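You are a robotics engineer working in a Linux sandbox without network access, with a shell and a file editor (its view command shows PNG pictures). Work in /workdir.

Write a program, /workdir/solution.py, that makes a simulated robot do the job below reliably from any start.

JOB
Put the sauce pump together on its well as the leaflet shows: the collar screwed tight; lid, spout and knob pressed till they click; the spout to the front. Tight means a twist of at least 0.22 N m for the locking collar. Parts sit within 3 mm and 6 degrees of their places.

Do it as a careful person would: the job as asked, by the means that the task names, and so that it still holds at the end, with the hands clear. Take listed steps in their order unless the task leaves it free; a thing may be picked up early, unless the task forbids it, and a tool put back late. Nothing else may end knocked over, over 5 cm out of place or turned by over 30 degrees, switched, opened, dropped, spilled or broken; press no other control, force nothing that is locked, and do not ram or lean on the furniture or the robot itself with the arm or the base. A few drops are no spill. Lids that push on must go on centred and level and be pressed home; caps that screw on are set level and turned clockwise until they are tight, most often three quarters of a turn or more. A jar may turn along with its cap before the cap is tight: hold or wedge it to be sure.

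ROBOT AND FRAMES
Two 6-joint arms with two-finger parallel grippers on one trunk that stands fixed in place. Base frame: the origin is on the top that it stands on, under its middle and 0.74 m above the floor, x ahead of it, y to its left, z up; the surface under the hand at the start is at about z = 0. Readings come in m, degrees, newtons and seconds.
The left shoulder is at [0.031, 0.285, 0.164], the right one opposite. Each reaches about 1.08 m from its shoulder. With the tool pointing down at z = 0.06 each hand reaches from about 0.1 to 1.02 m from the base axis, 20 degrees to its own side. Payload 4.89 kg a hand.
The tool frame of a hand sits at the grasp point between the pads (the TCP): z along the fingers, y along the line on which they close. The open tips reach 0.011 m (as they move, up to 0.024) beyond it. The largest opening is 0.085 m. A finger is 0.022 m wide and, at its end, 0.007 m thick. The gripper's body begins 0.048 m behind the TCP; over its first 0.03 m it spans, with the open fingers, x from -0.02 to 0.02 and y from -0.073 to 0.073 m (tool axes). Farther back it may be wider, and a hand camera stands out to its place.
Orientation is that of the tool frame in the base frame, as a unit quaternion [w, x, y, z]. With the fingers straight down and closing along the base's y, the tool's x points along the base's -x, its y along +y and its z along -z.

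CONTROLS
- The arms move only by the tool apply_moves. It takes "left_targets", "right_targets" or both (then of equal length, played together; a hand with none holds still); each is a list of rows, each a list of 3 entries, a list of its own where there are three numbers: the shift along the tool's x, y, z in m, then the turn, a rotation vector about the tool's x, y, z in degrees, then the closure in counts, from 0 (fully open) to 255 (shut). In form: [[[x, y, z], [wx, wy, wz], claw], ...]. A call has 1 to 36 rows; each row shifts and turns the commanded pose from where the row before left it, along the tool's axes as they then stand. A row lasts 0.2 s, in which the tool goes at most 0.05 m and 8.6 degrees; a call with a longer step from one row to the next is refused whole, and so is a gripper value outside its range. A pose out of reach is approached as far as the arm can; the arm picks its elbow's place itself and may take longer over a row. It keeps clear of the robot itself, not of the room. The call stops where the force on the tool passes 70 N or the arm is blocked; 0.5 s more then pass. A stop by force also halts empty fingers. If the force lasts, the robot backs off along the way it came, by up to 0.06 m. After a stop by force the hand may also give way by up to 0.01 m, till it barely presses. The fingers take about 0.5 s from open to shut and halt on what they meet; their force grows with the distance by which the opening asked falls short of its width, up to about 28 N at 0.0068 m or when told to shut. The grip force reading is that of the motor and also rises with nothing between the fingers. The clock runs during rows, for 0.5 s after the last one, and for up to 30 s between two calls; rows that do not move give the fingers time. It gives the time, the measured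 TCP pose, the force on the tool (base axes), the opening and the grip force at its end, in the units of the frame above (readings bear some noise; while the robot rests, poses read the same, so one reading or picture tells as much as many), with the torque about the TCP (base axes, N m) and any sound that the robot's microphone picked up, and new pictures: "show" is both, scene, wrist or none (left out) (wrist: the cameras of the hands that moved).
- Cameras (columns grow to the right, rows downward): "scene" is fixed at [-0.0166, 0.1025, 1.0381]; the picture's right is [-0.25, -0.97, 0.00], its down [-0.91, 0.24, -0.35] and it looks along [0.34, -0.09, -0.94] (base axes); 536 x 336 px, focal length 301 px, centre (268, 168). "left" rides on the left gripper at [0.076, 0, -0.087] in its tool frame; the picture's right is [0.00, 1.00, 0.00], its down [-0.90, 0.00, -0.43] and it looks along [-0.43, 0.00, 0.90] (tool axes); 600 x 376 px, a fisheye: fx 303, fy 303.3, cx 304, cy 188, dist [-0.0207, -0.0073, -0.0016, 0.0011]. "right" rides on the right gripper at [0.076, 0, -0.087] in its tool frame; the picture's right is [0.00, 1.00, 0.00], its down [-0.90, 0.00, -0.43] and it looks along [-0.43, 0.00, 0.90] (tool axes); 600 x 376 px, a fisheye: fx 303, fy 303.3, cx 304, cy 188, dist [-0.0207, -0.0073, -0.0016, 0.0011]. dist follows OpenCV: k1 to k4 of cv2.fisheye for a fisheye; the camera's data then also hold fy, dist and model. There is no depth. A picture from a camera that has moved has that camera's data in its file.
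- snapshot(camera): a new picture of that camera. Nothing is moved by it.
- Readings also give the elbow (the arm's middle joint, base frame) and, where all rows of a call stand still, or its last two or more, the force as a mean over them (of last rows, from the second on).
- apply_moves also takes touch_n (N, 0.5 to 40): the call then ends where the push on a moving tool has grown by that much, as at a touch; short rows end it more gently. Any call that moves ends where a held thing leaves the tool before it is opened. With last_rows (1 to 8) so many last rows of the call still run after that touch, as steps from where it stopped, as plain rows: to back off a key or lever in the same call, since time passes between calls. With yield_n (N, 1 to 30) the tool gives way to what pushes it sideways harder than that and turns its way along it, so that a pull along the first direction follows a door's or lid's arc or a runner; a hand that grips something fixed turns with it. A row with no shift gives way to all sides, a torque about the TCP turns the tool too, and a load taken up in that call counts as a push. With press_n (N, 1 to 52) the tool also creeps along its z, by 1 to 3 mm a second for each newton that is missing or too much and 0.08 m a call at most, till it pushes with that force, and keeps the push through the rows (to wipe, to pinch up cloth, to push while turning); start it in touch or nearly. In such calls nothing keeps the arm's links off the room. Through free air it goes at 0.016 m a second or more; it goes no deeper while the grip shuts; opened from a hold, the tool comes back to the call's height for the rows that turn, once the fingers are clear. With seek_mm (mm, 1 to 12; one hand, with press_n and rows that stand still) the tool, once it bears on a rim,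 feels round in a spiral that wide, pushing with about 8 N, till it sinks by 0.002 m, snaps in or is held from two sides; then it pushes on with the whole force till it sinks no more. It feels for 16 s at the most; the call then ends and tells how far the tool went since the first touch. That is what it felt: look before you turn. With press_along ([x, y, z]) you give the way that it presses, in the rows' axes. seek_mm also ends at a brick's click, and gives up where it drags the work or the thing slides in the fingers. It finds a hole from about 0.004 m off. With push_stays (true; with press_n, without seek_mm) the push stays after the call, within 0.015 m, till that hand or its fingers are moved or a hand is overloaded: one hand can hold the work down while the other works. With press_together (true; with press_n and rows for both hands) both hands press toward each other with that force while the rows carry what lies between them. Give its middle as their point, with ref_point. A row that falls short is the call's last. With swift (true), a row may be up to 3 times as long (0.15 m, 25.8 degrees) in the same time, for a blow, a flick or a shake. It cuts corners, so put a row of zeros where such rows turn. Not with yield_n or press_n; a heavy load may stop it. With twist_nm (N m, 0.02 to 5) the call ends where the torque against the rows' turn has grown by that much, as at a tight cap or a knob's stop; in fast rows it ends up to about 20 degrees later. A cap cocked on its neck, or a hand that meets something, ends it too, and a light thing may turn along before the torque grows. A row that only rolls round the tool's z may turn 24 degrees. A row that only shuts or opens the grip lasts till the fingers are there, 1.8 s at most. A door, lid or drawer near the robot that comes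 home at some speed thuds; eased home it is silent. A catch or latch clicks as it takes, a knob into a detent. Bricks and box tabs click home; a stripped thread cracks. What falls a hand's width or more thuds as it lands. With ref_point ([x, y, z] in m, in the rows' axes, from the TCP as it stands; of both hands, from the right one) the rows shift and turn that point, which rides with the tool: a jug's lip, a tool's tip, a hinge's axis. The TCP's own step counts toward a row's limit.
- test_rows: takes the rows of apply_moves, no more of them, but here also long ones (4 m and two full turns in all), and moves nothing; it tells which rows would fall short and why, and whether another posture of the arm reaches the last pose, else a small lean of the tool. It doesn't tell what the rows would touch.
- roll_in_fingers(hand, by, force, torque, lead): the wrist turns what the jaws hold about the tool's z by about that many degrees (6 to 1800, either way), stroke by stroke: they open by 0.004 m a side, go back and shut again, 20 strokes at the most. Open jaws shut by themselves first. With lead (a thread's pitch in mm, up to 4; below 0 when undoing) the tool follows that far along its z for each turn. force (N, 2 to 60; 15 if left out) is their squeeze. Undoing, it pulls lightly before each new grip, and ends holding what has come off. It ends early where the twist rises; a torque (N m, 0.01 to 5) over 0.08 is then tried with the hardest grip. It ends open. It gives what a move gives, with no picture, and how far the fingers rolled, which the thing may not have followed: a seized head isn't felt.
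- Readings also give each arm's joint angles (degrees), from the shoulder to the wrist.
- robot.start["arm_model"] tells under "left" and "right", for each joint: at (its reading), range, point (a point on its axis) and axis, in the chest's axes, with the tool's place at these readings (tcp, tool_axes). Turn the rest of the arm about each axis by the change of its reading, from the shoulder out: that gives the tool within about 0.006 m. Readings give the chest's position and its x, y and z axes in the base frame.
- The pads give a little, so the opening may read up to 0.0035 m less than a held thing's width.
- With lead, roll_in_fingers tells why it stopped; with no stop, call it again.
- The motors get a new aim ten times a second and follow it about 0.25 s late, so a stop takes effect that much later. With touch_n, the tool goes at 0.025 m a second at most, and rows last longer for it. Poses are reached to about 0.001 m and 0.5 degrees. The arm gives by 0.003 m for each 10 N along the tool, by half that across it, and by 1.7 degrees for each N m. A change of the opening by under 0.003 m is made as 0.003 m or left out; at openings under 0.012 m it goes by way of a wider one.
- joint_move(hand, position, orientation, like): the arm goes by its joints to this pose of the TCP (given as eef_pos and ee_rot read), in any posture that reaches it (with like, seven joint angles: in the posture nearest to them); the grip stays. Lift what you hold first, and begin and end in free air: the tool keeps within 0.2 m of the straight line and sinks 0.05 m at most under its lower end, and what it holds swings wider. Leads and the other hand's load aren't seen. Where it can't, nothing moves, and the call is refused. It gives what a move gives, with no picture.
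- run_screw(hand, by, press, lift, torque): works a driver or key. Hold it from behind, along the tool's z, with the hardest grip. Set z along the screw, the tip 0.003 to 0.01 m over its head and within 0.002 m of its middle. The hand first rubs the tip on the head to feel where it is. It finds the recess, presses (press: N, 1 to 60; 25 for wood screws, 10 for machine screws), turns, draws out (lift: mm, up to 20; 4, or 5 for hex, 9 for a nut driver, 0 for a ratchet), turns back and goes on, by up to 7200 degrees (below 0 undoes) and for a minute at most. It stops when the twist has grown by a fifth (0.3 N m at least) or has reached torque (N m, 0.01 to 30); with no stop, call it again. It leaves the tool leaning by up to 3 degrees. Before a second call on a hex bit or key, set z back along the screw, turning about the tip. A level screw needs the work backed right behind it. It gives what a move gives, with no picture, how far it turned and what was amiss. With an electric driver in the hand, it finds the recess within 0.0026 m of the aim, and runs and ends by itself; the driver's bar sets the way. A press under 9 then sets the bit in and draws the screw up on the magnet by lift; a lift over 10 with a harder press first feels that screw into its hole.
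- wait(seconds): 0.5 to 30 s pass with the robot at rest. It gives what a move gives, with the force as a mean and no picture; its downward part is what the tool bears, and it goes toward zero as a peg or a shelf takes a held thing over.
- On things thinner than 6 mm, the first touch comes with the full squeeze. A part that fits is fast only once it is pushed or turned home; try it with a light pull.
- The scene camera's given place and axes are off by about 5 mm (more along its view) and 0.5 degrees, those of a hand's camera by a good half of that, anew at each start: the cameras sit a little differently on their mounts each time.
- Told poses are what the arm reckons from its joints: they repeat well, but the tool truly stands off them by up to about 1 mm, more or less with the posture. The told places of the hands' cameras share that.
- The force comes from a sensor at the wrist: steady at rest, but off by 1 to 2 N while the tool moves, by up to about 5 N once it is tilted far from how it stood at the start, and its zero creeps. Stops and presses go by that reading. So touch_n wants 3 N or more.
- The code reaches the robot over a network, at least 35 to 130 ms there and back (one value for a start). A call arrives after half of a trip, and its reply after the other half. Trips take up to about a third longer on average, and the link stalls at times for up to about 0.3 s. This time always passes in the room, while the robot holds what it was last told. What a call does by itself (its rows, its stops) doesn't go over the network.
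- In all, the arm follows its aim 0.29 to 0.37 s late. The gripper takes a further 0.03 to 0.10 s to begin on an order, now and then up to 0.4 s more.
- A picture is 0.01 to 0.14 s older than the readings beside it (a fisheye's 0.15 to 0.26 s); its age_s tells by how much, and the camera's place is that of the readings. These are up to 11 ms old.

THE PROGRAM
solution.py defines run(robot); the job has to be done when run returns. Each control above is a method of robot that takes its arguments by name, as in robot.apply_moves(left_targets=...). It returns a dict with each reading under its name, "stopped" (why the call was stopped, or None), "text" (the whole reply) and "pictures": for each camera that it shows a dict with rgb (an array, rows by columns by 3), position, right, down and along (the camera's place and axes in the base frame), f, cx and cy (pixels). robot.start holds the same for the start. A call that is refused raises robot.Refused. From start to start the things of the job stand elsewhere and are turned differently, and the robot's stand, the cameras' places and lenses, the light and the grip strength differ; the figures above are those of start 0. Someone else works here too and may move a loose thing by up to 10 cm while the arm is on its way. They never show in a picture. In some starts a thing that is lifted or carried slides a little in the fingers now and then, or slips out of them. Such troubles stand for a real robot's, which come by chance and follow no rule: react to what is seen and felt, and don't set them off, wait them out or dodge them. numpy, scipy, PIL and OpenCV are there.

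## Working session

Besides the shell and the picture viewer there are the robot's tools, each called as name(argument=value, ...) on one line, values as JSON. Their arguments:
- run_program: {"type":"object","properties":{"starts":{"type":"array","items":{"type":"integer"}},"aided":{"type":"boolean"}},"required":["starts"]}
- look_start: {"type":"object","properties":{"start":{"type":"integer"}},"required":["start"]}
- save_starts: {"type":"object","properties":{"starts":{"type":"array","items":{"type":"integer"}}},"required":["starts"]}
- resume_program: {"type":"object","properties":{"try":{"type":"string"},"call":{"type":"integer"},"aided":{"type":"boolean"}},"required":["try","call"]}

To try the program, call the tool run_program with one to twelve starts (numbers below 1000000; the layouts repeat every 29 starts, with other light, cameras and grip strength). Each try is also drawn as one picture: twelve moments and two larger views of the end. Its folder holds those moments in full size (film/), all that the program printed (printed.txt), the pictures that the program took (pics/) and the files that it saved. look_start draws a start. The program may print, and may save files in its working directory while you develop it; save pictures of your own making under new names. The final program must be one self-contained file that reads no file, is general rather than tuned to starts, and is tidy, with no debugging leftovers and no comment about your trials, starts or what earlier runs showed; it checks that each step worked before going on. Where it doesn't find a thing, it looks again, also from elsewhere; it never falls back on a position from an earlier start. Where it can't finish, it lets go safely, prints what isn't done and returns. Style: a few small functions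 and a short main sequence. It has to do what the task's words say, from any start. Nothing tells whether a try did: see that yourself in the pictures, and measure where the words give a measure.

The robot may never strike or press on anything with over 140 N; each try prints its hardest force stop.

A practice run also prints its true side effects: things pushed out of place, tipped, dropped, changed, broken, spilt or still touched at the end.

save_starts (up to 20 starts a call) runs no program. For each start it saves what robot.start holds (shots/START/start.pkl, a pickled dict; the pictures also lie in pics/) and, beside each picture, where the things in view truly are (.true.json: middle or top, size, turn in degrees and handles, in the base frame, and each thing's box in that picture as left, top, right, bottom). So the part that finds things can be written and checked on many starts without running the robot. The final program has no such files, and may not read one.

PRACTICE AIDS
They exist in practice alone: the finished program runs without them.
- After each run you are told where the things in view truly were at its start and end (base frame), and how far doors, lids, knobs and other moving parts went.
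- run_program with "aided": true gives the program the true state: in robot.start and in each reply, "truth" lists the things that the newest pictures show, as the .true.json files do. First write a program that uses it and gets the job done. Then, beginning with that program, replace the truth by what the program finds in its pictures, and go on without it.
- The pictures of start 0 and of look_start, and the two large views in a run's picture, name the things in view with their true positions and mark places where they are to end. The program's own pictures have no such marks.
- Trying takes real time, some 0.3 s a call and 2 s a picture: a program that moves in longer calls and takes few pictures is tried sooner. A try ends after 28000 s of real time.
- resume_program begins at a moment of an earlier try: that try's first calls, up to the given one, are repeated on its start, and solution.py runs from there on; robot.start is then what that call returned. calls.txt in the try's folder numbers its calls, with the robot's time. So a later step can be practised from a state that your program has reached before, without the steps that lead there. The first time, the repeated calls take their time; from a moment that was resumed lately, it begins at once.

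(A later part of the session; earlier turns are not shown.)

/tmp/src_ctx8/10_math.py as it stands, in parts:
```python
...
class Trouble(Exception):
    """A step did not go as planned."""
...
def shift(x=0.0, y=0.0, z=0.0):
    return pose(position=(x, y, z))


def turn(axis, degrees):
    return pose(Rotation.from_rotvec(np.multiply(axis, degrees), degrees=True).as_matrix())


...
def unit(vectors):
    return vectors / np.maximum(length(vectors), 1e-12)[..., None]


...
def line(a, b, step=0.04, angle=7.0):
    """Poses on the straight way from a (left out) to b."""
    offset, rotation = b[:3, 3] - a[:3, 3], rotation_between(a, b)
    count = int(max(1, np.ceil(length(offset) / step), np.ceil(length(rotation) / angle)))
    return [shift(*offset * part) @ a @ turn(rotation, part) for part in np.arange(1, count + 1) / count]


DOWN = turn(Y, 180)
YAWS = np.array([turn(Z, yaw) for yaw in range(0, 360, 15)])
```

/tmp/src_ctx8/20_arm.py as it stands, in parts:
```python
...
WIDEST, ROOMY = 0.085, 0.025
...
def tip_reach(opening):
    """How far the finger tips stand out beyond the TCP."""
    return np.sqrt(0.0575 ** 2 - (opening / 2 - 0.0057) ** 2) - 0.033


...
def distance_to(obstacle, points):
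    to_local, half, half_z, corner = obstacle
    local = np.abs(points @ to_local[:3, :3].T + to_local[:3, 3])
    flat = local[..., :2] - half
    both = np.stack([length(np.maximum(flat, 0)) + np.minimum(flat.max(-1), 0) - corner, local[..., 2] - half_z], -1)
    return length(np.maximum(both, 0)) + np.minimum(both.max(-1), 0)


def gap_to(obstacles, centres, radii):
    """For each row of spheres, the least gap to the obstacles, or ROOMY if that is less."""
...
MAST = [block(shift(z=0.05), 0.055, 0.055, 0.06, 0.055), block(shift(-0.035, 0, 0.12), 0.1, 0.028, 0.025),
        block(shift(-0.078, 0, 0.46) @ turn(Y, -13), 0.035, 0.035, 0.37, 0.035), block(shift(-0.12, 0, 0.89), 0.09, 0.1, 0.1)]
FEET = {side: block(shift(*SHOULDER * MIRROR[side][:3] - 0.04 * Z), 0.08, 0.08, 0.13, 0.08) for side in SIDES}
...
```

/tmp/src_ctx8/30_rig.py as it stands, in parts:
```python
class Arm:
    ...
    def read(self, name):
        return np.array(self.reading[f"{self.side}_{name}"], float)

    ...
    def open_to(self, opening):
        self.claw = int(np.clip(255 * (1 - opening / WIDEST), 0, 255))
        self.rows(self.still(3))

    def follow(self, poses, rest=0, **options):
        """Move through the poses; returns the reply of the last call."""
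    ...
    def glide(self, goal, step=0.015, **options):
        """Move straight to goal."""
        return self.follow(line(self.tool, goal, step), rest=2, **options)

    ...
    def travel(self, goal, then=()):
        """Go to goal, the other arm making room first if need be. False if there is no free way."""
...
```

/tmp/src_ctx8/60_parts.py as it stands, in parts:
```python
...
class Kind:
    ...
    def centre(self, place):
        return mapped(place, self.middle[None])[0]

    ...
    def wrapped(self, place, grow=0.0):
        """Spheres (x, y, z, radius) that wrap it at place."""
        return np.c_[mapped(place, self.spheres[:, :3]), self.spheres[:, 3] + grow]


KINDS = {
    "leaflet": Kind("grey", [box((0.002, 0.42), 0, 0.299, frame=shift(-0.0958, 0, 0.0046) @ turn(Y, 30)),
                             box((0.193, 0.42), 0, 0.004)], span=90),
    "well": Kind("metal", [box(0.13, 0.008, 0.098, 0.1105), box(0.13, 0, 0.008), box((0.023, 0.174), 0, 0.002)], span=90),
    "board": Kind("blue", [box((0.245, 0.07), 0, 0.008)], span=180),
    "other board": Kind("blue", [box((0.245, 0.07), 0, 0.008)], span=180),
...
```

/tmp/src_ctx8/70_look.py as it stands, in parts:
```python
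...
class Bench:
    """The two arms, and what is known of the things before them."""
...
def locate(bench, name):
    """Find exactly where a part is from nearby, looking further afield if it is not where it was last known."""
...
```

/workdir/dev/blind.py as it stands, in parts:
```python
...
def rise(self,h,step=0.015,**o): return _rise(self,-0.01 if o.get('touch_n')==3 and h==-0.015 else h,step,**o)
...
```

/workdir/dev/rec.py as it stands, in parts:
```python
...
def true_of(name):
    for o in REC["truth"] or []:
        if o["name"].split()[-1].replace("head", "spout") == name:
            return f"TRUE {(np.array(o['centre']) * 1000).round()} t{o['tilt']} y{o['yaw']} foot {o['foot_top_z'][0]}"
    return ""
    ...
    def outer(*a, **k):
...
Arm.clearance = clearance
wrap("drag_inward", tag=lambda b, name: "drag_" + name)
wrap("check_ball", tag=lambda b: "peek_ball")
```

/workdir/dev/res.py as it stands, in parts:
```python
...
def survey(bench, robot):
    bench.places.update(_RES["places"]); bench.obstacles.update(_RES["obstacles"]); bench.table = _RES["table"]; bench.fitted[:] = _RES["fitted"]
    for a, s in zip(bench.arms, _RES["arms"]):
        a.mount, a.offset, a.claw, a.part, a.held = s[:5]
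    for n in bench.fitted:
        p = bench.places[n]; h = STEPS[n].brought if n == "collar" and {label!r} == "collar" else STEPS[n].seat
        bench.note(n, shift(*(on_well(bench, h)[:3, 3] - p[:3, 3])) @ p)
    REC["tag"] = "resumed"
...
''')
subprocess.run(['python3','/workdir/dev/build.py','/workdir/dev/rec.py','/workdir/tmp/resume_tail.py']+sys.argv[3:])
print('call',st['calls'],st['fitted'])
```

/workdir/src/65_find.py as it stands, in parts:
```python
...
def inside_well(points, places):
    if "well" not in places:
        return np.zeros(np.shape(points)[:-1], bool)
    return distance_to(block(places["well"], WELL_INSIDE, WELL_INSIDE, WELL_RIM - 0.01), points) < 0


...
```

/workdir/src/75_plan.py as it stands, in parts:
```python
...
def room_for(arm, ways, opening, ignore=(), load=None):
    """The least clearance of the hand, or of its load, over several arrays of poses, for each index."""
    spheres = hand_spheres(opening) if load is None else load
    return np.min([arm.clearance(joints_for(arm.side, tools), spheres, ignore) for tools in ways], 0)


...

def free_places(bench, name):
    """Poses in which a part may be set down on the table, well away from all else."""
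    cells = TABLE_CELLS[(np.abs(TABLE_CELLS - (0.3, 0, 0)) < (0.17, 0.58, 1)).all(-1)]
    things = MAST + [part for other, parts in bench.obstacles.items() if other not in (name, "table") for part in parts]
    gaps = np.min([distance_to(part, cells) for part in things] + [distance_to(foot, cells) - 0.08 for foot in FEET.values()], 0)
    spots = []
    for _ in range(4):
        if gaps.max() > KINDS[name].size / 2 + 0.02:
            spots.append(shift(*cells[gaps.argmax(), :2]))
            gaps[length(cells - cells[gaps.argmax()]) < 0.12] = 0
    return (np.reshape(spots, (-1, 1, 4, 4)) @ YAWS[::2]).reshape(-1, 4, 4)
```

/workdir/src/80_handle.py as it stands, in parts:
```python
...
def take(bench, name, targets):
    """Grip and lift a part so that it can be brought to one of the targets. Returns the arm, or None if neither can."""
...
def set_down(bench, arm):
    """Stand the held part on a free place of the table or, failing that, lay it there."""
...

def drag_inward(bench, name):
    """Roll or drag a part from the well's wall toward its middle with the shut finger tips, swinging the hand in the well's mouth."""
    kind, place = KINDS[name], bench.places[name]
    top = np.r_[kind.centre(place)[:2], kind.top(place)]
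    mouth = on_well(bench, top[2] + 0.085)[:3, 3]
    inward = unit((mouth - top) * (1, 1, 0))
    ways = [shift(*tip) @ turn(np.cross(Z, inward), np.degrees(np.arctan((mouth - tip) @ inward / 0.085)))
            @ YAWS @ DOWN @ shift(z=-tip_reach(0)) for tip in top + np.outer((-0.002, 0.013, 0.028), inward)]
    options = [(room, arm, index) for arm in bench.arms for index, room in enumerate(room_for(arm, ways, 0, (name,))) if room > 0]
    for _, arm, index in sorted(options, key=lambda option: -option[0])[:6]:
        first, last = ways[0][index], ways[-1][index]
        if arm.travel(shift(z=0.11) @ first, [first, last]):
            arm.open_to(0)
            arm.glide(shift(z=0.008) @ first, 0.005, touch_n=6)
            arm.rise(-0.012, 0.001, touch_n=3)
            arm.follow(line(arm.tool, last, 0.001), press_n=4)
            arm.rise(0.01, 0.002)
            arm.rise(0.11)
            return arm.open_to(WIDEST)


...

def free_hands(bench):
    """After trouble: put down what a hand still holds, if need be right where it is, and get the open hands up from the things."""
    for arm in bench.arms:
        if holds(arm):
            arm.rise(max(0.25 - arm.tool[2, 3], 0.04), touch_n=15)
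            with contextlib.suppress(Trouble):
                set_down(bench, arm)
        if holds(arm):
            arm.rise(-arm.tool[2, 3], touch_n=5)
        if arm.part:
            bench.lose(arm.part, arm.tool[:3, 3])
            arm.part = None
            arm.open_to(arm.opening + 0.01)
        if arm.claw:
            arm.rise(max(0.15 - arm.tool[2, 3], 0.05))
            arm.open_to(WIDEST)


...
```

View /workdir/tmp/a.png

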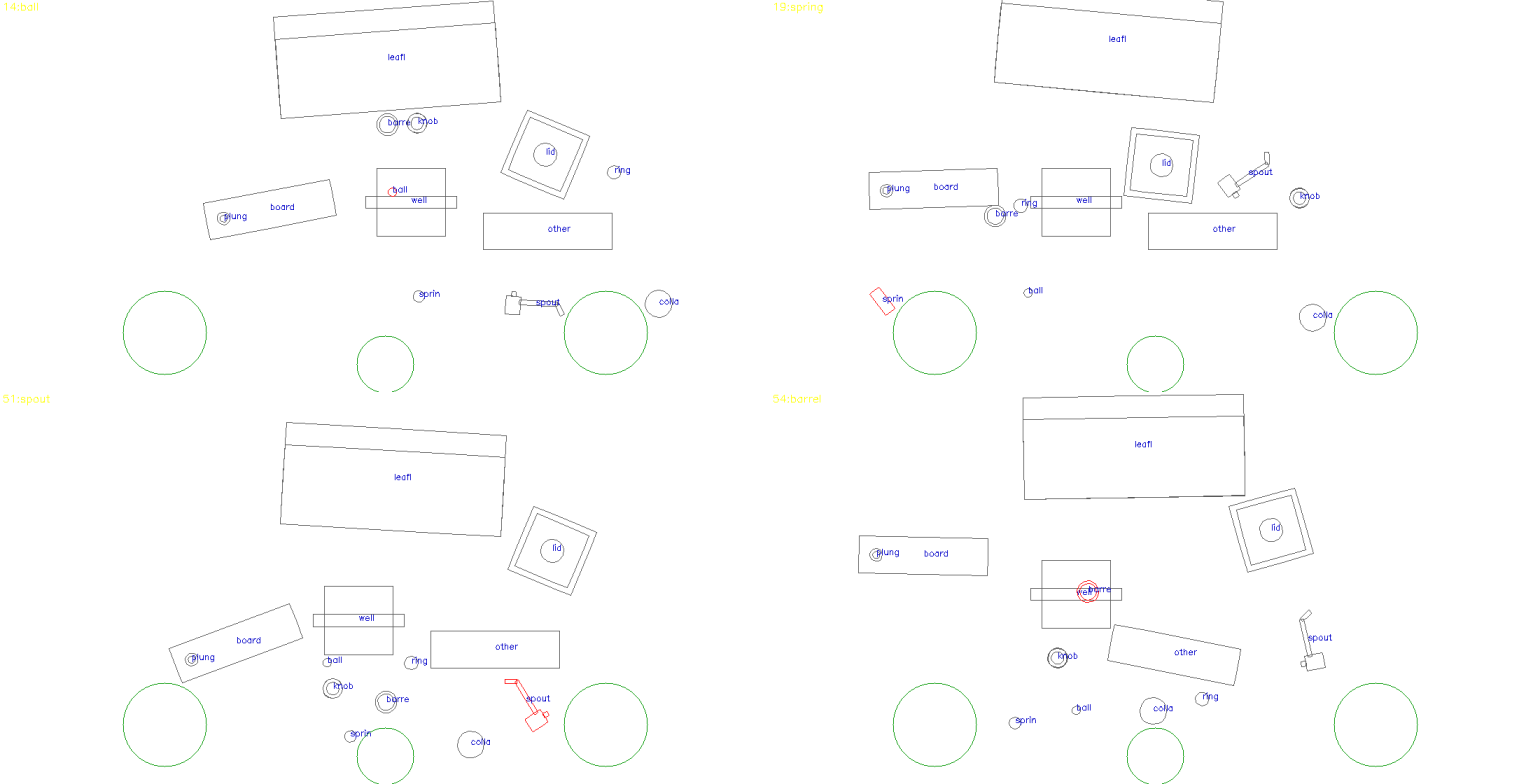

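```bash
cd /workdir; sed -n 1,75p src/50_shape.py
```

```text
# ---------------------------------------------------------------- shapes, and how they show in a picture

class Solid:
    """A piece of a thing: a tube, box or flattened ball round the z axis of its frame, from height low to high."""

    def __init__(self, kind, size, low, high, bore=0.0, frame=np.eye(4)):
        self.kind, self.bore = kind, bore / 2
        self.half = np.r_[np.broadcast_to(size, 2), high - low] / 2
        self.frame = frame @ shift(z=(low + high) / 2)

    def obstacle(self, place):
        return block(place @ self.frame, *self.half, 0 if self.kind == "box" else self.half[0])

    def hull(self, grow=0.0):
        """Points all over the surface, grown by so much."""
        cube = np.array([point for point in itertools.product((-1, -0.5, 0, 0.5, 1), repeat=3) if np.abs(point).max() == 1])
        if self.kind == "tube":
            cube[:, :2] = unit(cube[:, :2])
        return mapped(self.frame, (unit(cube) if self.kind == "ball" else cube) * (self.half + grow))

    def spheres(self):
        """Spheres (x, y, z, radius) that roughly fill it."""
        radius = max(self.half.min(), 0.008)
        inner = np.maximum(self.half - radius, 0)
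        centres = np.array(list(itertools.product(*(np.linspace(-a, a, 1 + int(np.ceil(a / radius))) for a in inner))))
        return np.c_[mapped(self.frame, centres), np.full(len(centres), radius)]

    def hit(self, eye, rays, shrink=0.0):
        """Where unit rays enter (inf if they miss), the normals there, and which of them go into the bore."""
        half = self.half - shrink
        eye, rays = mapped(inverse(self.frame), eye[None])[0] / half, rays @ self.frame[:3, :3] / half + 1e-9
        enter, leave = -eye / rays - 1 / np.abs(rays), -eye / rays + 1 / np.abs(rays)
        normals = -np.sign(rays) * np.eye(3)[enter.argmax(-1)]
        if self.kind != "box":
            curved = np.array([1, 1, self.kind == "ball"])
            a, b, c = dot(rays * curved, rays), rays @ (eye * curved), eye @ (eye * curved) - 1
            root = np.sqrt(np.maximum(b * b - a * c, 0))
            enter[:, :2], leave[:, :2] = ((-b - root) / a)[:, None], ((-b + root) / a)[:, None]
            normals = np.where(enter[:, :1] >= enter[:, 2:], unit((eye + enter[:, :1] * rays) * curved / half), -np.sign(rays) * Z)
        enter, leave = enter.max(-1), leave.min(-1)
        across = ((eye + enter[:, None] * rays) * half)[:, :2]
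        inside = (np.abs(across).max(-1) if self.kind == "box" else length(across)) < self.bore
        return np.where((enter < leave) & (enter > 0), enter, np.inf), normals @ self.frame[:3, :3].T, inside

    def outline(self, eye, spacing):
        """Points on the edges and on the silhouette as seen from eye, with their tangents."""
        eye = mapped(inverse(self.frame), eye[None])[0] / self.half
        circles, lines, bore = [], [], self.bore / self.half[0]
        if self.kind == "ball":
            across = unit(np.cross(eye, (1, 0.1, 0.01)))
            circles.append((eye / (eye @ eye), np.sqrt(max(1 - 1 / (eye @ eye), 0)), across, unit(np.cross(eye, across))))
        elif self.kind == "tube":
            circles += [(end * Z, radius, X, Y) for end in (-1, 1) for radius in (1, bore) if radius]
            bearing, spread = np.arctan2(eye[1], eye[0]), np.arccos(1 / max(length(eye[:2]), 1))
            sides = [np.cos(a) * X + np.sin(a) * Y for a in (bearing - spread, bearing + spread) if spread > 0.6]
            lines += [(side - Z, side + Z) for side in sides]
        else:
            square = np.array([X + Y, Y - X, -X - Y, X - Y])
            loops = [square - Z, square + Z] + [square * bore + Z] * int(bore > 0)
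            lines += [(loop[i - 1], loop[i]) for loop in loops for i in range(4)] + list(zip(loops[0], loops[1]))
        points, tangents = [], []
        for centre, radius, u, v in circles:
            count = max(8, int(2 * np.pi * radius * self.half[0] / spacing))
            angles = np.linspace(0, 2 * np.pi, count, endpoint=False)[:, None]
            points.append(centre + radius * (np.cos(angles) * u + np.sin(angles) * v))
            tangents.append(np.cos(angles) * v - np.sin(angles) * u)
        for a, b in lines:
            points.append(np.linspace(a, b, 2 + int(length((b - a) * self.half) / spacing))[1:-1])
            tangents.append(np.tile(b - a, (len(points[-1]), 1)))
        return mapped(self.frame, np.vstack(points) * self.half), unit(np.vstack(tangents) * self.half) @ self.frame[:3, :3].T


tube, box, ball = (functools.partial(Solid, kind) for kind in ("tube", "box", "ball"))
```

```bash
cd /workdir; python3 - <<'E'
p='src/80_handle.py'; s=open(p).read()
old=s[s.index('def drag_inward('):s.index('def free_hands')]
new='''def ways_out(bench, name):
    """Points over a hemmed-in part for the hand to swing about: the well's mouth, or some on the part's freest side."""
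    kind, place = KINDS[name], bench.places[name]
    if inside_well(kind.centre(place), bench.places):
        return [bench.places["well"][:3, 3]]
    spheres, ways = kind.wrapped(place), YAWS[:, :3, 0]
    way = ways[gap_to(things_round(bench, name), spheres[:, :3] + 0.03 * ways[:, None], spheres[:, 3]).argmax()]
    return [(place @ kind.shape[0].frame)[:3, 3] + way * out for out in (0.015, 0.045, 0.08)]


def drag_clear(bench, name):
    """Roll or drag a part away from what hems it in, with the shut finger tips on its top."""
    body = bench.places[name] @ KINDS[name].shape[0].frame
    top, options = np.r_[body[:2, 3], KINDS[name].top(bench.places[name])], []
    for pivot in ways_out(bench, name):
        outward = unit((pivot - top) * (1, 1, 0))
        ways = [shift(*tip) @ turn(np.cross(Z, outward), np.degrees(np.arctan((pivot - tip) @ outward / 0.085)))
                @ YAWS @ DOWN @ shift(z=-tip_reach(0)) for tip in top + np.outer((-0.002, 0.013, 0.028), outward)]
        options += [(min(room, 0.004), arm, ways[0][index], ways[-1][index])
                    for arm in bench.arms for index, room in enumerate(room_for(arm, ways, 0, (name,))) if room > 0]
    for _, arm, first, last in sorted(options, key=lambda option: -option[0])[:12]:
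        if arm.travel(shift(z=0.11) @ first, [first, last]):
            arm.open_to(0)
            arm.glide(shift(z=0.008) @ first, 0.005, touch_n=6)
            arm.rise(-0.012, 0.001, touch_n=3)
            arm.follow(line(arm.tool, last, 0.001), press_n=4)
            arm.rise(0.01, 0.002)
            arm.rise(0.11)
            return arm.open_to(WIDEST)


def move_aside(bench, name):
    """Move a part to a free place of the table, if can be upright."""
    for rest in KINDS[name].rests[:2]:
        arm = take(bench, name, free_places(bench, name) @ rest)
        if arm:
            return set_down(bench, arm)
    drag_clear(bench, name)
    raise Trouble(f"neither hand can take the {name}")


'''
open(p,'w').write(s.replace(old,new))
p='src/75_plan.py'; s=open(p).read()
s=s.replace('''def free_places(bench, name):''','''def things_round(bench, name):
    """All that stands on the table besides this part."""
    return [*MAST, *FEET.values()] + [part for other, parts in bench.obstacles.items() if other not in (name, "table") for part in parts]


def free_places(bench, name):''')
s=s.replace('''    things = MAST + [part for other, parts in bench.obstacles.items() if other not in (name, "table") for part in parts]
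    gaps = np.min([distance_to(part, cells) for part in things] + [distance_to(foot, cells) - 0.08 for foot in FEET.values()], 0)
''','''    gaps = np.min([distance_to(part, cells) for part in things_round(bench, name)]
                  + [distance_to(foot, cells) - 0.08 for foot in FEET.values()], 0)
''')
open(p,'w').write(s)
p='dev/rec.py'; s=open(p).read(); open(p,'w').write(s.replace('drag_inward','drag_clear'))
E
cat > tmp/xd.py <<'E'

def run(robot):
    bench = Bench(robot); survey(bench, robot)
    for name in ("ring", "spout", "knob", "spring", "collar"):
        locate(bench, name); a = true_of(name); p = KINDS[name].centre(bench.places[name])
        if name == "ring": bench.places["well"] = shift(y=0.004) @ bench.places["well"]
        print(name, "way", unit((ways_out(bench, name)[0] - (bench.places[name] @ KINDS[name].shape[0].frame)[:3, 3]) * (1, 1, 0)))
        if name == "ring": bench.places["well"] = shift(y=-0.004) @ bench.places["well"]
        drag_clear(bench, name); locate(bench, name); print("  ", a, "->", true_of(name))
E
python3 dev/res.py 044_start141 survey tmp/xd.py; cat tmp/b1.txt tmp/b3.txt | grep -v "ok  $" | cut -c1-300; cat tmp/b?.txt | wc -l
```

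```text
call 33 []
14 19s 97 Not done: neither hand can take the ball. Still to fit: lid, barrel, ball, spring, plunger, collar, ring, spout, knob. {'aside ball': 5, 'T:neither hand can take the ball': 5} 
17 33s 352 ok {'aside ball': 1} 
19 34s 192 Not done: neither hand can take the spring. Still to fit: spring, plunger, collar, ring, spout, knob. {'aside spring': 5, 'T:neither hand can take the spring': 5} 
22 34s 357 ok {'aside ring': 1} 
23 33s 360 ok {'aside collar': 1} 
34
```

```bash
cd /workdir && ps aux | grep -c "blind.py" ; tail -n 30 tmp/b1.txt | cut -c1-200; echo ----; tail -n 30 tmp/b3.txt | cut -c1-200; wc -l src/*.py; cat tmp/xd.py
```

```text
3
6 39s 337 ok  
7 38s 332 ok  
8 43s 336 ok  
9 35s 332 ok  
10 37s 335 ok  
11 42s 356 ok  
12 33s 336 ok  
13 35s 334 ok  
14 19s 97 Not done: neither hand can take the ball. Still to fit: lid, barrel, ball, spring, plunger, collar, ring, spout, knob. {'aside ball': 5, 'T:neither hand can take the ball': 5} 
15 30s 337 ok  
16 45s 338 ok  
17 33s 352 ok {'aside ball': 1} 
18 33s 338 ok  
19 34s 192 Not done: neither hand can take the spring. Still to fit: spring, plunger, collar, ring, spout, knob. {'aside spring': 5, 'T:neither hand can take the spring': 5} 
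20 32s 352 ok  
21 31s 338 ok  
22 34s 357 ok {'aside ring': 1} 
23 33s 360 ok {'aside collar': 1} 
24 32s 341 ok  
----
55 29s 332 ok  
56 31s 342 ok  
   81 src/10_math.py
  113 src/20_arm.py
  186 src/30_rig.py
  102 src/40_view.py
  210 src/50_shape.py
   67 src/60_parts.py
  156 src/65_find.py
  204 src/70_look.py
  128 src/75_plan.py
  188 src/80_handle.py
  257 src/85_job.py
 1692 total

def run(robot):
    bench = Bench(robot); survey(bench, robot)
    for name in ("ring", "spout", "knob", "spring", "collar"):
        locate(bench, name); a = true_of(name); p = KINDS[name].centre(bench.places[name])
        if name == "ring": bench.places["well"] = shift(y=0.004) @ bench.places["well"]
        print(name, "way", unit((ways_out(bench, name)[0] - (bench.places[name] @ KINDS[name].shape[0].frame)[:3, 3]) * (1, 1, 0)))
        if name == "ring": bench.places["well"] = shift(y=-0.004) @ bench.places["well"]
        drag_clear(bench, name); locate(bench, name); print("  ", a, "->", true_of(name))
```

```bash
cd /workdir && cat src/80_handle.py
```

```text
# ---------------------------------------------------------------- taking things up and putting them down

def holds(arm):
    """Whether the fingers' opening shows that the part they took is still between them."""
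    return arm.part is not None and abs(arm.opening - KINDS[arm.part].width) < 0.005


def check_grip(arm):
    if not holds(arm):
        raise Trouble(f"the {arm.part} is not in the {arm.side} hand")


def take(bench, name, targets):
    """Grip and lift a part so that it can be brought to one of the targets. Returns the arm, or None if neither can."""
    views = [] if name in bench.fitted else locate(bench, name)
    kind, place = KINDS[name], bench.places[name]
    plan = plan_grip(bench, name, targets, 0.11 if name in bench.fitted or inside_well(kind.centre(place), bench.places) else 0.055)
    if plan is None:
        return None
    arm, tool, spare, height = plan
    if not arm.travel(shift(z=height) @ tool, [tool]):
        raise Trouble(f"there is no way to the {name}")
    if views and not still_there(bench, name, bench.view(arm), views):
        bench.lose(name, place[:3, 3])
        raise Trouble(f"the {name} has moved")
    arm.open_to(kind.width + spare)
    arm.glide(shift(z=height) @ tool)
    arm.glide(tool, 0.005, touch_n=6)
    if arm.tool[2, 3] - tool[2, 3] > 0.004:
        raise Trouble(f"the hand met something on its way to the {name}")
    arm.open_to(0)
    arm.part, arm.held = name, inverse(tool) @ place
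    bench.forget(name)
    check_grip(arm)
    arm.rise(height, 0.01)
    check_grip(arm)
    return arm


def still_there(bench, name, view, earlier):
    """Whether a new view shows a part where the earlier ones did."""
    kind, place = KINDS[name], bench.places[name]
    screens = [(WELL_WALLS, bench.places["well"])]
    if len(Edges(kind.shape, place, view, screens).points) < 15:
        return True
    now, before = (fit(kind.shape, place, views, (0.001, 0.001, 0.001, 0.01, 0.01, 0.01), None, screens, rounds=1)[1]
                   for views in ([view], earlier))
    return now > 0.5 * before


def measure_held(bench, arm, doubt):
    """See with both cameras how the part sits in the fingers. Unless in doubt, only a plain sign counts as its having swung."""
    kind, place = KINDS[arm.part], arm.tool @ arm.held
    views = [bench.view(arm)] + look_at(bench, [arm.other], place[:3, 3] - 0.005 * Z, 0.15 + kind.size / 2, (62,))
    pads = arm.tool @ shift(z=tip_reach(kind.width) - 0.008)
    screens = [(KINDS[name].shape, bench.places[name]) for name in bench.fitted]
    slid = [shift(z=-by) @ place for by in (0, 0.004, 0.008)]
    swung = slid[:2] + [pads @ turn(Y, by) @ inverse(pads) @ place for by in (10, -10, 22, -22)]
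    seen, sharpness = best_fit(kind.shape, slid, views, (0.001, 0.0007, 0.0012, 0.006, 0.008, 0.006), pads, screens)
    other, sharper = best_fit(kind.shape, swung, views, (0.003, 0.001, 0.003, 0.015, 0.07, 0.03), pads, screens)
    check_grip(arm)
    arm.held = inverse(arm.tool) @ (other if sharper > sharpness * (1.07 if doubt else 1.28) else seen)
    return views


def bring(arm, targets, height):
    """Carry the held part to so high above the best of the targets. Returns the hand's pose at that target."""
    for tool in put_options(arm, arm.part, arm.held, targets)[:6]:
        if arm.travel(shift(z=height) @ tool, [tool, tool @ shift(z=-0.08)]):
            check_grip(arm)
            return tool
    raise Trouble(f"there is no way to bring the {arm.part} to its place")


def hover(bench, arm, targets, height, doubt=False):
    """Hold the part exactly so high above one of the targets. Returns the hand's pose at that target, and the last views.
    The ball and the spring have no clear outline, but room to spare: they are taken to sit as they were gripped."""
    tool, views = bring(arm, targets, height), []
    for _ in range(0 if arm.part in ("ball", "spring") else 3):
        before, views = tool, measure_held(bench, arm, doubt)
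        tool = bring(arm, targets, height)
        if length(tool[:3, 3] - before[:3, 3]) < 0.008 and length(rotation_between(before, tool)) < 8:
            break
    arm.glide(shift(z=height) @ tool)
    return tool, views


def lower(arm, tool):
    """Bring the hand straight down to tool, feeling for the way in if the part lands on a rim. True if it got there."""
    for feel in (False, True, False):
        arm.rise(tool[2, 3] - arm.tool[2, 3] - 0.001, 0.004, touch_n=6)
        if arm.tool[2, 3] - tool[2, 3] < 0.0025:
            return True
        if feel:
            arm.rows(arm.still(4), press_n=8, seek_mm=4, press_along=(-arm.tool[2, :3]).tolist())
    return False


def let_go(bench, arm):
    """Open the fingers, note where the part was left, and back the hand off."""
    name, place = arm.part, arm.tool @ arm.held
    arm.open_to(KINDS[name].width + 0.012)
    arm.part = None
    bench.note(name, place)
    arm.glide(arm.tool @ shift(z=-0.08))
    arm.open_to(WIDEST)


def set_down(bench, arm):
    """Stand the held part on a free place of the table or, failing that, lay it there."""
    for rest in KINDS[arm.part].rests:
        targets = free_places(bench, arm.part) @ rest
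        if len(put_options(arm, arm.part, arm.held, targets)):
            lower(arm, hover(bench, arm, targets, 0.04)[0])
            return let_go(bench, arm)
    raise Trouble(f"there is no place to put the {arm.part} down")


def ways_out(bench, name):
    """Points over a hemmed-in part for the hand to swing about: the well's mouth, or some on the part's freest side."""
    kind, place = KINDS[name], bench.places[name]
    if inside_well(kind.centre(place), bench.places):
        return [bench.places["well"][:3, 3]]
    spheres, ways = kind.wrapped(place), YAWS[:, :3, 0]
    way = ways[gap_to(things_round(bench, name), spheres[:, :3] + 0.03 * ways[:, None], spheres[:, 3]).argmax()]
    return [(place @ kind.shape[0].frame)[:3, 3] + way * out for out in (0.015, 0.045, 0.08)]


def drag_clear(bench, name):
    """Roll or drag a part away from what hems it in, with the shut finger tips on its top."""
    body = bench.places[name] @ KINDS[name].shape[0].frame
    top, options = np.r_[body[:2, 3], KINDS[name].top(bench.places[name])], []
    for pivot in ways_out(bench, name):
        outward = unit((pivot - top) * (1, 1, 0))
        ways = [shift(*tip) @ turn(np.cross(Z, outward), np.degrees(np.arctan((pivot - tip) @ outward / 0.085)))
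                @ YAWS @ DOWN @ shift(z=-tip_reach(0)) for tip in top + np.outer((-0.002, 0.013, 0.028), outward)]
        options += [(min(room, 0.004), arm, ways[0][index], ways[-1][index])
                    for arm in bench.arms for index, room in enumerate(room_for(arm, ways, 0, (name,))) if room > 0]
    for _, arm, first, last in sorted(options, key=lambda option: -option[0])[:12]:
        if arm.travel(shift(z=0.11) @ first, [first, last]):
            arm.open_to(0)
            arm.glide(shift(z=0.008) @ first, 0.005, touch_n=6)
            arm.rise(-0.012, 0.001, touch_n=3)
            arm.follow(line(arm.tool, last, 0.001), press_n=4)
            arm.rise(0.01, 0.002)
            arm.rise(0.11)
            return arm.open_to(WIDEST)


def move_aside(bench, name):
    """Move a part to a free place of the table, if can be upright."""
    for rest in KINDS[name].rests[:2]:
        arm = take(bench, name, free_places(bench, name) @ rest)
        if arm:
            return set_down(bench, arm)
    drag_clear(bench, name)
    raise Trouble(f"neither hand can take the {name}")


def free_hands(bench):
    """After trouble: put down what a hand still holds, if need be right where it is, and get the open hands up from the things."""
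    for arm in bench.arms:
        if holds(arm):
            arm.rise(max(0.25 - arm.tool[2, 3], 0.04), touch_n=15)
            with contextlib.suppress(Trouble):
                set_down(bench, arm)
        if holds(arm):
            arm.rise(-arm.tool[2, 3], touch_n=5)
        if arm.part:
            bench.lose(arm.part, arm.tool[:3, 3])
            arm.part = None
            arm.open_to(arm.opening + 0.01)
        if arm.claw:
            arm.rise(max(0.15 - arm.tool[2, 3], 0.05))
            arm.open_to(WIDEST)


def persist(bench, step, *arguments, tries=5):
    """Do a step, and after trouble do it again."""
    for attempt in range(tries):
        try:
            free_hands(bench)
            return step(bench, *arguments)
        except Trouble:
            if attempt == tries - 1:
                raise
```

```bash
cd /workdir && pkill -f blind.py; sleep 1; cat src/85_job.py; cat src/75_plan.py
```

```text
# ---------------------------------------------------------------- the job

TIGHT, PITCH, STROKE = 0.42, 0.003, 160


def stack_top(bench):
    return max(KINDS[name].top(bench.places[name]) for name in ["well", *bench.fitted])


def press(arm, limit):
    """Push down in small steps until a click has been heard and the push is firm again, or the push reaches limit."""
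    free = arm.read("force")[2]
    for _ in range(10):
        arm.rise(-0.0015)
        if arm.read("force")[2] - free > (10 if arm.clicked else limit):
            break


def reach_over(bench, tools, height, then=()):
    """Bring one of the arms to height above one of the hand poses, which must have room. Returns the arm and that pose."""
    options = [(effort(arm, joints_for(arm.side, tool)), arm, tool) for arm in bench.arms
               for tool in tools[room_for(arm, [tools, shift(z=height) @ tools], 0.05, bench.fitted) > 0.008]]
    for _, arm, tool in sorted(options, key=lambda option: option[0])[:10]:
        if arm.travel(shift(z=height) @ tool, [tool, *then]):
            arm.glide(shift(z=height) @ tool)
            return arm, tool
    raise Trouble("neither hand can get over the pump")


def press_with_tips(bench):
    """Press all that is on the well home, with the finger tips on its top. True if something clicked."""
    opening = 0.006 if "plunger" in bench.fitted else 0.032
    arm, _ = reach_over(bench, on_well(bench, stack_top(bench)) @ YAWS @ DOWN @ shift(z=-tip_reach(opening)), 0.03)
    arm.open_to(opening)
    arm.rise(-0.04, 0.003, touch_n=4)
    arm.clicked = arm.popped = arm.other.popped = False
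    press(arm, 35)
    arm.rise(0.06)
    arm.open_to(WIDEST)
    return arm.clicked


def mend_pops(bench):
    """Press the pump home again if something has been heard to pop out."""
    if any(arm.popped for arm in bench.arms):
        press_with_tips(bench)


def inspect(bench, name):
    """Look at a part on the pump. Returns its pose as seen, and how sharply it showed."""
    kind, place = KINDS[name], bench.places[name]
    views = look_at(bench, bench.arms, on_well(bench, kind.top(place))[:3, 3], 0.15 + kind.size / 2, (55, 55))
    screens = [(KINDS[other].shape, bench.places[other]) for other in ["well", *bench.fitted] if other != name]
    guesses = [shift(z=height) @ place for height in (0, 0.005, 0.011, -0.006)]
    guesses += [place @ turn(Z, yaw) for yaw in (8, -8, 16, -16, 24, -24) if name == "spout"]
    return best_fit(kind.shape, guesses, views, (0.002, 0.002, 0.003, 0.03, 0.03, 0.06), pose(position=kind.centre(place)), screens)


def check_seat(bench, name, height):
    """Make sure by looking that a part sits upright on the well's axis at that height."""
    place, sharpness = inspect(bench, name)
    seat = on_well(bench, height)
    off = place[:3, 3] - seat[:3, 3]
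    if sharpness < 0.2:
        bench.lose(name, seat[:3, 3])
        raise Trouble(f"the {name} is not on the pump")
    if length(off[:2]) > 0.006 or not -0.006 < off[2] < 0.003 or tilt_of(place) > 7:
        bench.note(name, place)
        raise Trouble(f"the {name} does not sit in its place")
    bench.note(name, seat @ turn(Z, yaw_of(inverse(seat) @ place)))


def check_ball(bench):
    """Make sure that the ball glints at the bottom of the barrel, where there was a black hole."""
    patch = mapped(on_well(bench, 0.053), grid((-0.0024, -0.0024), (0.0025, 0.0025), 0.0004).reshape(-1, 3))
    for view in look_at(bench, bench.arms, on_well(bench, 0.1)[:3, 3], 0.2, (0,)):
        sees_bottom = unit(view.camera[:3, 3] - patch[0])[2] > 0.995
        if sees_bottom and sample(view.picture["rgb"], view.project(patch)).mean(-1).std() < 10:
            bench.lose("ball", patch[0])
            raise Trouble("the ball is not in the barrel")


def check_spring(bench, arm):
    """Make sure that the spring is in the barrel: it has to bear the plunger that the arm holds."""
    if not arm.rise(-0.02, 0.001, touch_n=4)["stopped"]:
        arm.rise(0.08)
        bench.lose("spring", arm.tool[:3, 3])
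        raise Trouble("the spring is not in the barrel")


def spout_swing(bench):
    """By how many degrees the spout points counterclockwise of the front, which is the side of the well that faces the robot."""
    return yaw_of(inverse(bench.places["well"] @ turn(Z, 180)) @ bench.places["spout"]) if "spout" in bench.fitted else 0


def true_up(bench):
    """The plunger has play: pinch the pump's top from two sides to stand it on the axis, and turn the spout to the front."""
    width = KINDS["knob" if "knob" in bench.fitted else "plunger"].width
    tools = on_well(bench, stack_top(bench) - 0.013) @ YAWS @ DOWN @ shift(z=-tip_reach(width))
    arm, tool = reach_over(bench, tools, 0.04, then=tools[::3])
    swing = spout_swing(bench)
    arm.open_to(width + 0.018)
    arm.roll_to(-swing / 2)
    arm.glide(pose(arm.tool[:3, :3], tool[:3, 3] + 0.04 * Z))
    arm.glide(pose(arm.tool[:3, :3], tool[:3, 3]), 0.005, touch_n=6)
    for first in (True, False):
        arm.open_to(0)
        if abs(arm.opening - width) > 0.005:
            raise Trouble("the top of the pump is not between the fingers")
        if first and abs(swing) > 2:
            arm.roll_to(arm.roll + swing)
            bench.note("spout", bench.places["spout"] @ turn(Z, -swing))
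        arm.open_to(width + 0.018)
        if first:
            arm.roll_to(arm.roll - np.copysign(90, swing))
            arm.glide(pose(arm.tool[:3, :3], tool[:3, 3]))
    arm.rise(0.05)
    arm.open_to(WIDEST)


def stem_offset(bench, views):
    """The spout's weight tips the plunger a little: how far its stem stands off the well's axis."""
    place, stem = bench.places["spout"], 0.043 * Z[None]
    screens = [(KINDS[arm.part].shape, arm.tool @ arm.held) for arm in bench.arms if arm.part]
    guesses = [shift(x, y) @ place for x, y in ((0, 0), (0.003, 0), (-0.003, 0), (0, 0.003), (0, -0.003))]
    seen = best_fit(KINDS["spout"].shape[:2], guesses, views, (0.001, 0.001, 0.001, 0.025, 0.025, 0.001),
                    on_well(bench, 0.135), screens)[0]
    return (mapped(seen, stem) - mapped(place, stem))[0, :2]


def insert(bench, arm, targets):
    """Bring the held part down into its place."""
    height = stack_top(bench) + 0.014 - STEPS[arm.part].brought
    for doubt in (False, True):
        tool, views = hover(bench, arm, targets, height, doubt)
        off = stem_offset(bench, views) if arm.part == "knob" else np.zeros(2)
        if off.any():
            arm.glide(shift(*off, height) @ tool)
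        arm.clicked = False
        if lower(arm, tool):
            if off.any():
                arm.glide(shift(*-off) @ arm.tool)
            return check_grip(arm)
        arm.rise(tool[2, 3] + height - arm.tool[2, 3])
    raise Trouble(f"the {arm.part} does not go in")


def fit_part(bench, name):
    """Take a part, put it in its place on the well, and check that it sits."""
    step = STEPS[name]
    if name == "plunger" and "spring" not in bench.fitted:
        fit_part(bench, "spring")
    if name in ("collar", "ring", "spout") and name not in bench.fitted:
        true_up(bench)
    targets = on_well(bench, step.brought) @ (YAWS[::6] if name == "lid" else YAWS)
    arm = take(bench, name, targets)
    if arm is None:
        move_aside(bench, name)
        raise Trouble(f"the {name} had to be gripped anew")
    insert(bench, arm, targets)
    if name == "plunger":
        check_spring(bench, arm)
    if step.clicks:
        press(arm, 24)
        check_grip(arm)
    let_go(bench, arm)
    seat = step.brought if name == "collar" else step.seat
    bench.note(name, shift(z=seat - bench.places[name][2, 3]) @ bench.places[name])
    bench.fitted.append(name)
    fast = not step.clicks or arm.clicked or press_with_tips(bench)
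    if name == "ball":
        check_ball(bench)
    elif name != "spring":
        check_seat(bench, name, seat)
    if not fast:
        raise Trouble(f"the {name} did not click")


def turn_collar(arm, height):
    """Grip the collar from that height, follow its thread for one stroke or until it is tight, and let go. Returns the last twist."""
    width = KINDS["collar"].width
    arm.rise(height - arm.tool[2, 3])
    arm.open_to(width + 0.003)
    slack = arm.read("torque")[2]
    arm.open_to(0)
    if abs(arm.opening - width) > 0.005:
        raise Trouble("the collar is not between the fingers")
    if arm.roll_to(STROKE / 2, PITCH, twist_nm=0.3)["stopped"]:
        for _ in range(8):
            arm.roll_to(arm.roll + 2)
            if arm.read("torque")[2] - slack > TIGHT:
                break
    twist = arm.read("torque")[2] - slack
    arm.open_to(width + 0.012)
    arm.roll_to(-STROKE / 2, PITCH)
    return twist


def screw_collar(bench):
    """Screw the collar down. The fingers only just reach it past the plunger's rod, so each stroke ends with the palm at the rod."""
    tools = on_well(bench, stack_top(bench) - 0.048) @ YAWS @ DOWN
    arm, tool = reach_over(bench, tools, 0.07, then=tools[::3])
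    arm.open_to(KINDS["collar"].width + 0.012)
    arm.roll_to(-STROKE / 2)
    arm.glide(pose(arm.tool[:3, :3], tool[:3, 3] + 0.01 * Z), 0.005, touch_n=6)
    arm.rise(-0.015, 0.001, touch_n=3)
    if abs(arm.tool[2, 3] - tool[2, 3]) > 0.0045:
        raise Trouble("the hand does not come down on the plunger")
    height = arm.tool[2, 3] + PITCH * STROKE / 360
    tight = any(turn_collar(arm, height) > TIGHT for _ in range(14))
    arm.rise(0.075)
    arm.open_to(WIDEST)
    if not tight:
        raise Trouble("the collar does not get tight")
    bench.note("collar", on_well(bench, STEPS["collar"].seat))
    check_seat(bench, "collar", STEPS["collar"].seat)


def aim_spout(bench):
    """Leave the pump upright with its spout to the front, both arms keeping out of the spout's way."""
    for _ in range(3):
        bench.obstacles["spout"] = [solid.obstacle(bench.places["spout"] @ turn(Z, -swing))
                                    for swing in np.linspace(0, spout_swing(bench), 6) for solid in KINDS["spout"].shape]
        for arm in bench.arms:
            arm.make_room()
        true_up(bench)
        mend_pops(bench)
        check_seat(bench, "spout", STEPS["spout"].seat)
        if abs(spout_swing(bench)) < 3:
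            return
    raise Trouble("the spout does not point to the front")


def empty_well(bench):
    for name in STEPS:
        if name in bench.places and inside_well(KINDS[name].centre(bench.places[name]), bench.places):
            persist(bench, move_aside, name)


def run(robot):
    bench = Bench(robot)
    try:
        survey(bench, robot)
        empty_well(bench)
        for name in STEPS:
            persist(bench, fit_part, name)
            if name == "collar":
                persist(bench, screw_collar, tries=2)
            persist(bench, mend_pops, tries=2)
        persist(bench, aim_spout, tries=2)
        print("The pump is put together.")
    except (Trouble, robot.Refused) as trouble:
        with contextlib.suppress(Trouble, robot.Refused):
            free_hands(bench)
        print(f"Not done: {trouble}. Still to fit: {', '.join(name for name in STEPS if name not in bench.fitted) or 'nothing'}.")


# ---------------------------------------------------------------- choosing grips

PAD_HALF = 0.011


def grips(name):
    """Hand poses in a part's frame that pinch it across its axis, the hand leaning by up to a right angle."""
    frames = [shift(offset - 0.009 * np.sin(lean), 0, floor + PAD_HALF * abs(np.sin(lean))) @ turn(Y, np.degrees(lean))
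              for lean in np.radians(range(-90, 91, 15)) for floor in STEPS[name].floors for offset in (0, -0.005, 0.005)]
    return (YAWS[:, None] @ np.array(frames) @ DOWN @ shift(z=-tip_reach(KINDS[name].width))).reshape(-1, 4, 4)


def bite(kind, place, tools):
    """How far in from the pads' edges they would touch the part."""
    solid = kind.shape[0]
    axis = np.linspace(-Z, Z, 25) * (solid.half[2] - 0.002) * (solid.kind != "ball")
    local = (mapped(place @ solid.frame, axis) - tools[:, None, :3, 3]) @ tools[:, :3, :3]
    return np.minimum(PAD_HALF - np.abs(local[..., 0]), tip_reach(kind.width) - local[..., 2]).max(-1)


def room_for(arm, ways, opening, ignore=(), load=None):
    """The least clearance of the hand, or of its load, over several arrays of poses, for each index."""
    spheres = hand_spheres(opening) if load is None else load
    return np.min([arm.clearance(joints_for(arm.side, tools), spheres, ignore) for tools in ways], 0)


def grip_room(arm, name, place, tools, spare):
    """How far the hand, open by spare more than the part's width, could be off at these poses and still grip it."""
    kind = KINDS[name]
    room = bite(kind, place, tools) - 0.002
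    for opening in (kind.width + spare, kind.width + 0.005):
        good = room > -0.02
        room[good] = np.minimum(room[good], room_for(arm, [tools[good]], opening))
    return room


def wriggle(arm, name, place, tool, spare):
    """Search round a hand pose that is short of room for one that has more."""
    rng, kind = np.random.default_rng(0), KINDS[name]
    pivot, room = shift(z=tip_reach(kind.width) - 0.004), -1
    for scale in 0.7 ** np.arange(8):
        steps = rng.normal(size=(150, 6)) * (0.003, 0.002, 0.002, 0.08, 0.12, 0.12) * scale
        tools = np.array([tool] + [tool @ pivot @ nudge(step) @ inverse(pivot) for step in steps])
        askew = np.abs(tools[:, :3, 1] @ place[:3, 2]) * (kind.shape[0].kind != "ball")
        rooms = grip_room(arm, name, place, tools, spare) - 0.05 * np.maximum(askew - 0.1, 0)
        tool, room = tools[rooms.argmax()], rooms.max()
    return room, tool


def grip_options(bench, name):
    """Arms, hand poses and spare openings for gripping a part, the best first."""
    kind, place = KINDS[name], bench.places[name]
    tools = place @ grips(name)
    tools = tools[(tools[:, 2, 2] < 0.01) & (bite(kind, place, tools) > 0.003)]
    leans = np.arccos(-(tools[:, :3, 2] @ np.c_[Z, place[:3, 2]]).clip(-1, 1))
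    merits = 300 * np.minimum(bite(kind, place, tools), 0.008) - (leans + leans ** 2) @ (0.7, 0.4)
    for spare in (0.016, 0.008):
        options, rooms = [], [grip_room(arm, name, place, tools, spare) for arm in bench.arms]
        for arm, room in zip(bench.arms, rooms):
            good = room > 0.0003
            ease = room_for(arm, [tools[good], shift(z=0.11) @ tools[good]], kind.width + spare, (name, "table"))
            grades = (merits[good] + 150 * np.minimum(ease, 0.012) + 500 * np.minimum(room[good], 0.0018)
                      - 0.2 * effort(arm, joints_for(arm.side, tools[good])))
            options += [(grade, arm, tool) for grade, tool in zip(grades[ease > 0], tools[good][ease > 0])]
        yield from ((arm, tool, spare) for _, arm, tool in sorted(options, key=lambda option: -option[0]))
    options = [(*wriggle(arm, name, place, tools[index], spare), arm)
               for arm, room in zip(bench.arms, rooms) for index in np.argsort(-room)[:4]]
    yield from ((arm, tool, spare) for room, tool, arm in sorted(options, key=lambda option: -option[0]) if room > -0.001)


def put_options(arm, name, held, targets):
    """The hand poses, the best first, that bring a held part to one of the targets with room above and behind."""
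    tools = targets @ inverse(held)
    ways = [shift(z=height) @ tools for height in (0.006, 0.05, 0.11)] + [tools @ shift(z=-back) for back in (0.04, 0.08)]
    opening = KINDS[name].width + 0.012
    good = room_for(arm, ways, opening, (name,)) > 0.002
    good[good] = room_for(arm, [way[good] for way in ways[:2]], opening, ("table", "well", *STEPS), KINDS[name].wrapped(held, 0.006)) > 0.002
    ease = room_for(arm, [way[good] for way in ways[1:3]], opening, (name,))
    costs = effort(arm, joints_for(arm.side, tools[good])) - 100 * np.minimum(ease, 0.015)
    return tools[good][np.argsort(costs)]


def way_down(arm, name, tool, spare, least):
    """How high above tool, least or more, the wide open hand has room and a free way straight down; 0 if nowhere."""
    heights = np.arange(5, 170, 5) / 1000
    above = np.array([shift(z=height) @ tool for height in heights])
    narrow, wide = (room_for(arm, [above], opening, (name,)) for opening in (KINDS[name].width + spare, WIDEST))
    good = (np.minimum.accumulate(narrow) > -0.0015) & (wide > 0.002) & (heights >= least)
    return heights[good.argmax()] * good.any()


def plan_grip(bench, name, targets, least):
    """The arm, hand pose, spare opening and height of approach with which a part can be taken and brought to a target.
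    Poses much like one to which there was no way are passed over."""
    can_put, blocked = {}, {side: [] for side in SIDES}
    for arm, tool, spare in grip_options(bench, name):
        held, joints = inverse(tool) @ bench.places[name], joints_for(arm.side, tool) / (10, 10, 10, 10, 10, 40)
        if len(blocked[arm.side]) >= 10 or any(np.abs(joints - other).max() < 1 for other in blocked[arm.side]):
            continue
        key = (arm.side, *np.round(held[:3, 2], 1), *np.round(held[:3, 3] * 100))
        if key not in can_put:
            can_put[key] = len(put_options(arm, name, held, targets)) > 0
        height = can_put[key] and way_down(arm, name, tool, spare, least)
        if height:
            if arm.way_to(shift(z=height) @ tool, [tool]) is not None:
                return arm, tool, spare, height
            blocked[arm.side].append(joints)
    return None


def things_round(bench, name):
    """All that stands on the table besides this part."""
    return [*MAST, *FEET.values()] + [part for other, parts in bench.obstacles.items() if other not in (name, "table") for part in parts]


def free_places(bench, name):
    """Poses in which a part may be set down on the table, well away from all else."""
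    cells = TABLE_CELLS[(np.abs(TABLE_CELLS - (0.3, 0, 0)) < (0.17, 0.58, 1)).all(-1)]
    gaps = np.min([distance_to(part, cells) for part in things_round(bench, name)]
                  + [distance_to(foot, cells) - 0.08 for foot in FEET.values()], 0)
    spots = []
    for _ in range(4):
        if gaps.max() > KINDS[name].size / 2 + 0.02:
            spots.append(shift(*cells[gaps.argmax(), :2]))
            gaps[length(cells - cells[gaps.argmax()]) < 0.12] = 0
    return (np.reshape(spots, (-1, 1, 4, 4)) @ YAWS[::2]).reshape(-1, 4, 4)
```

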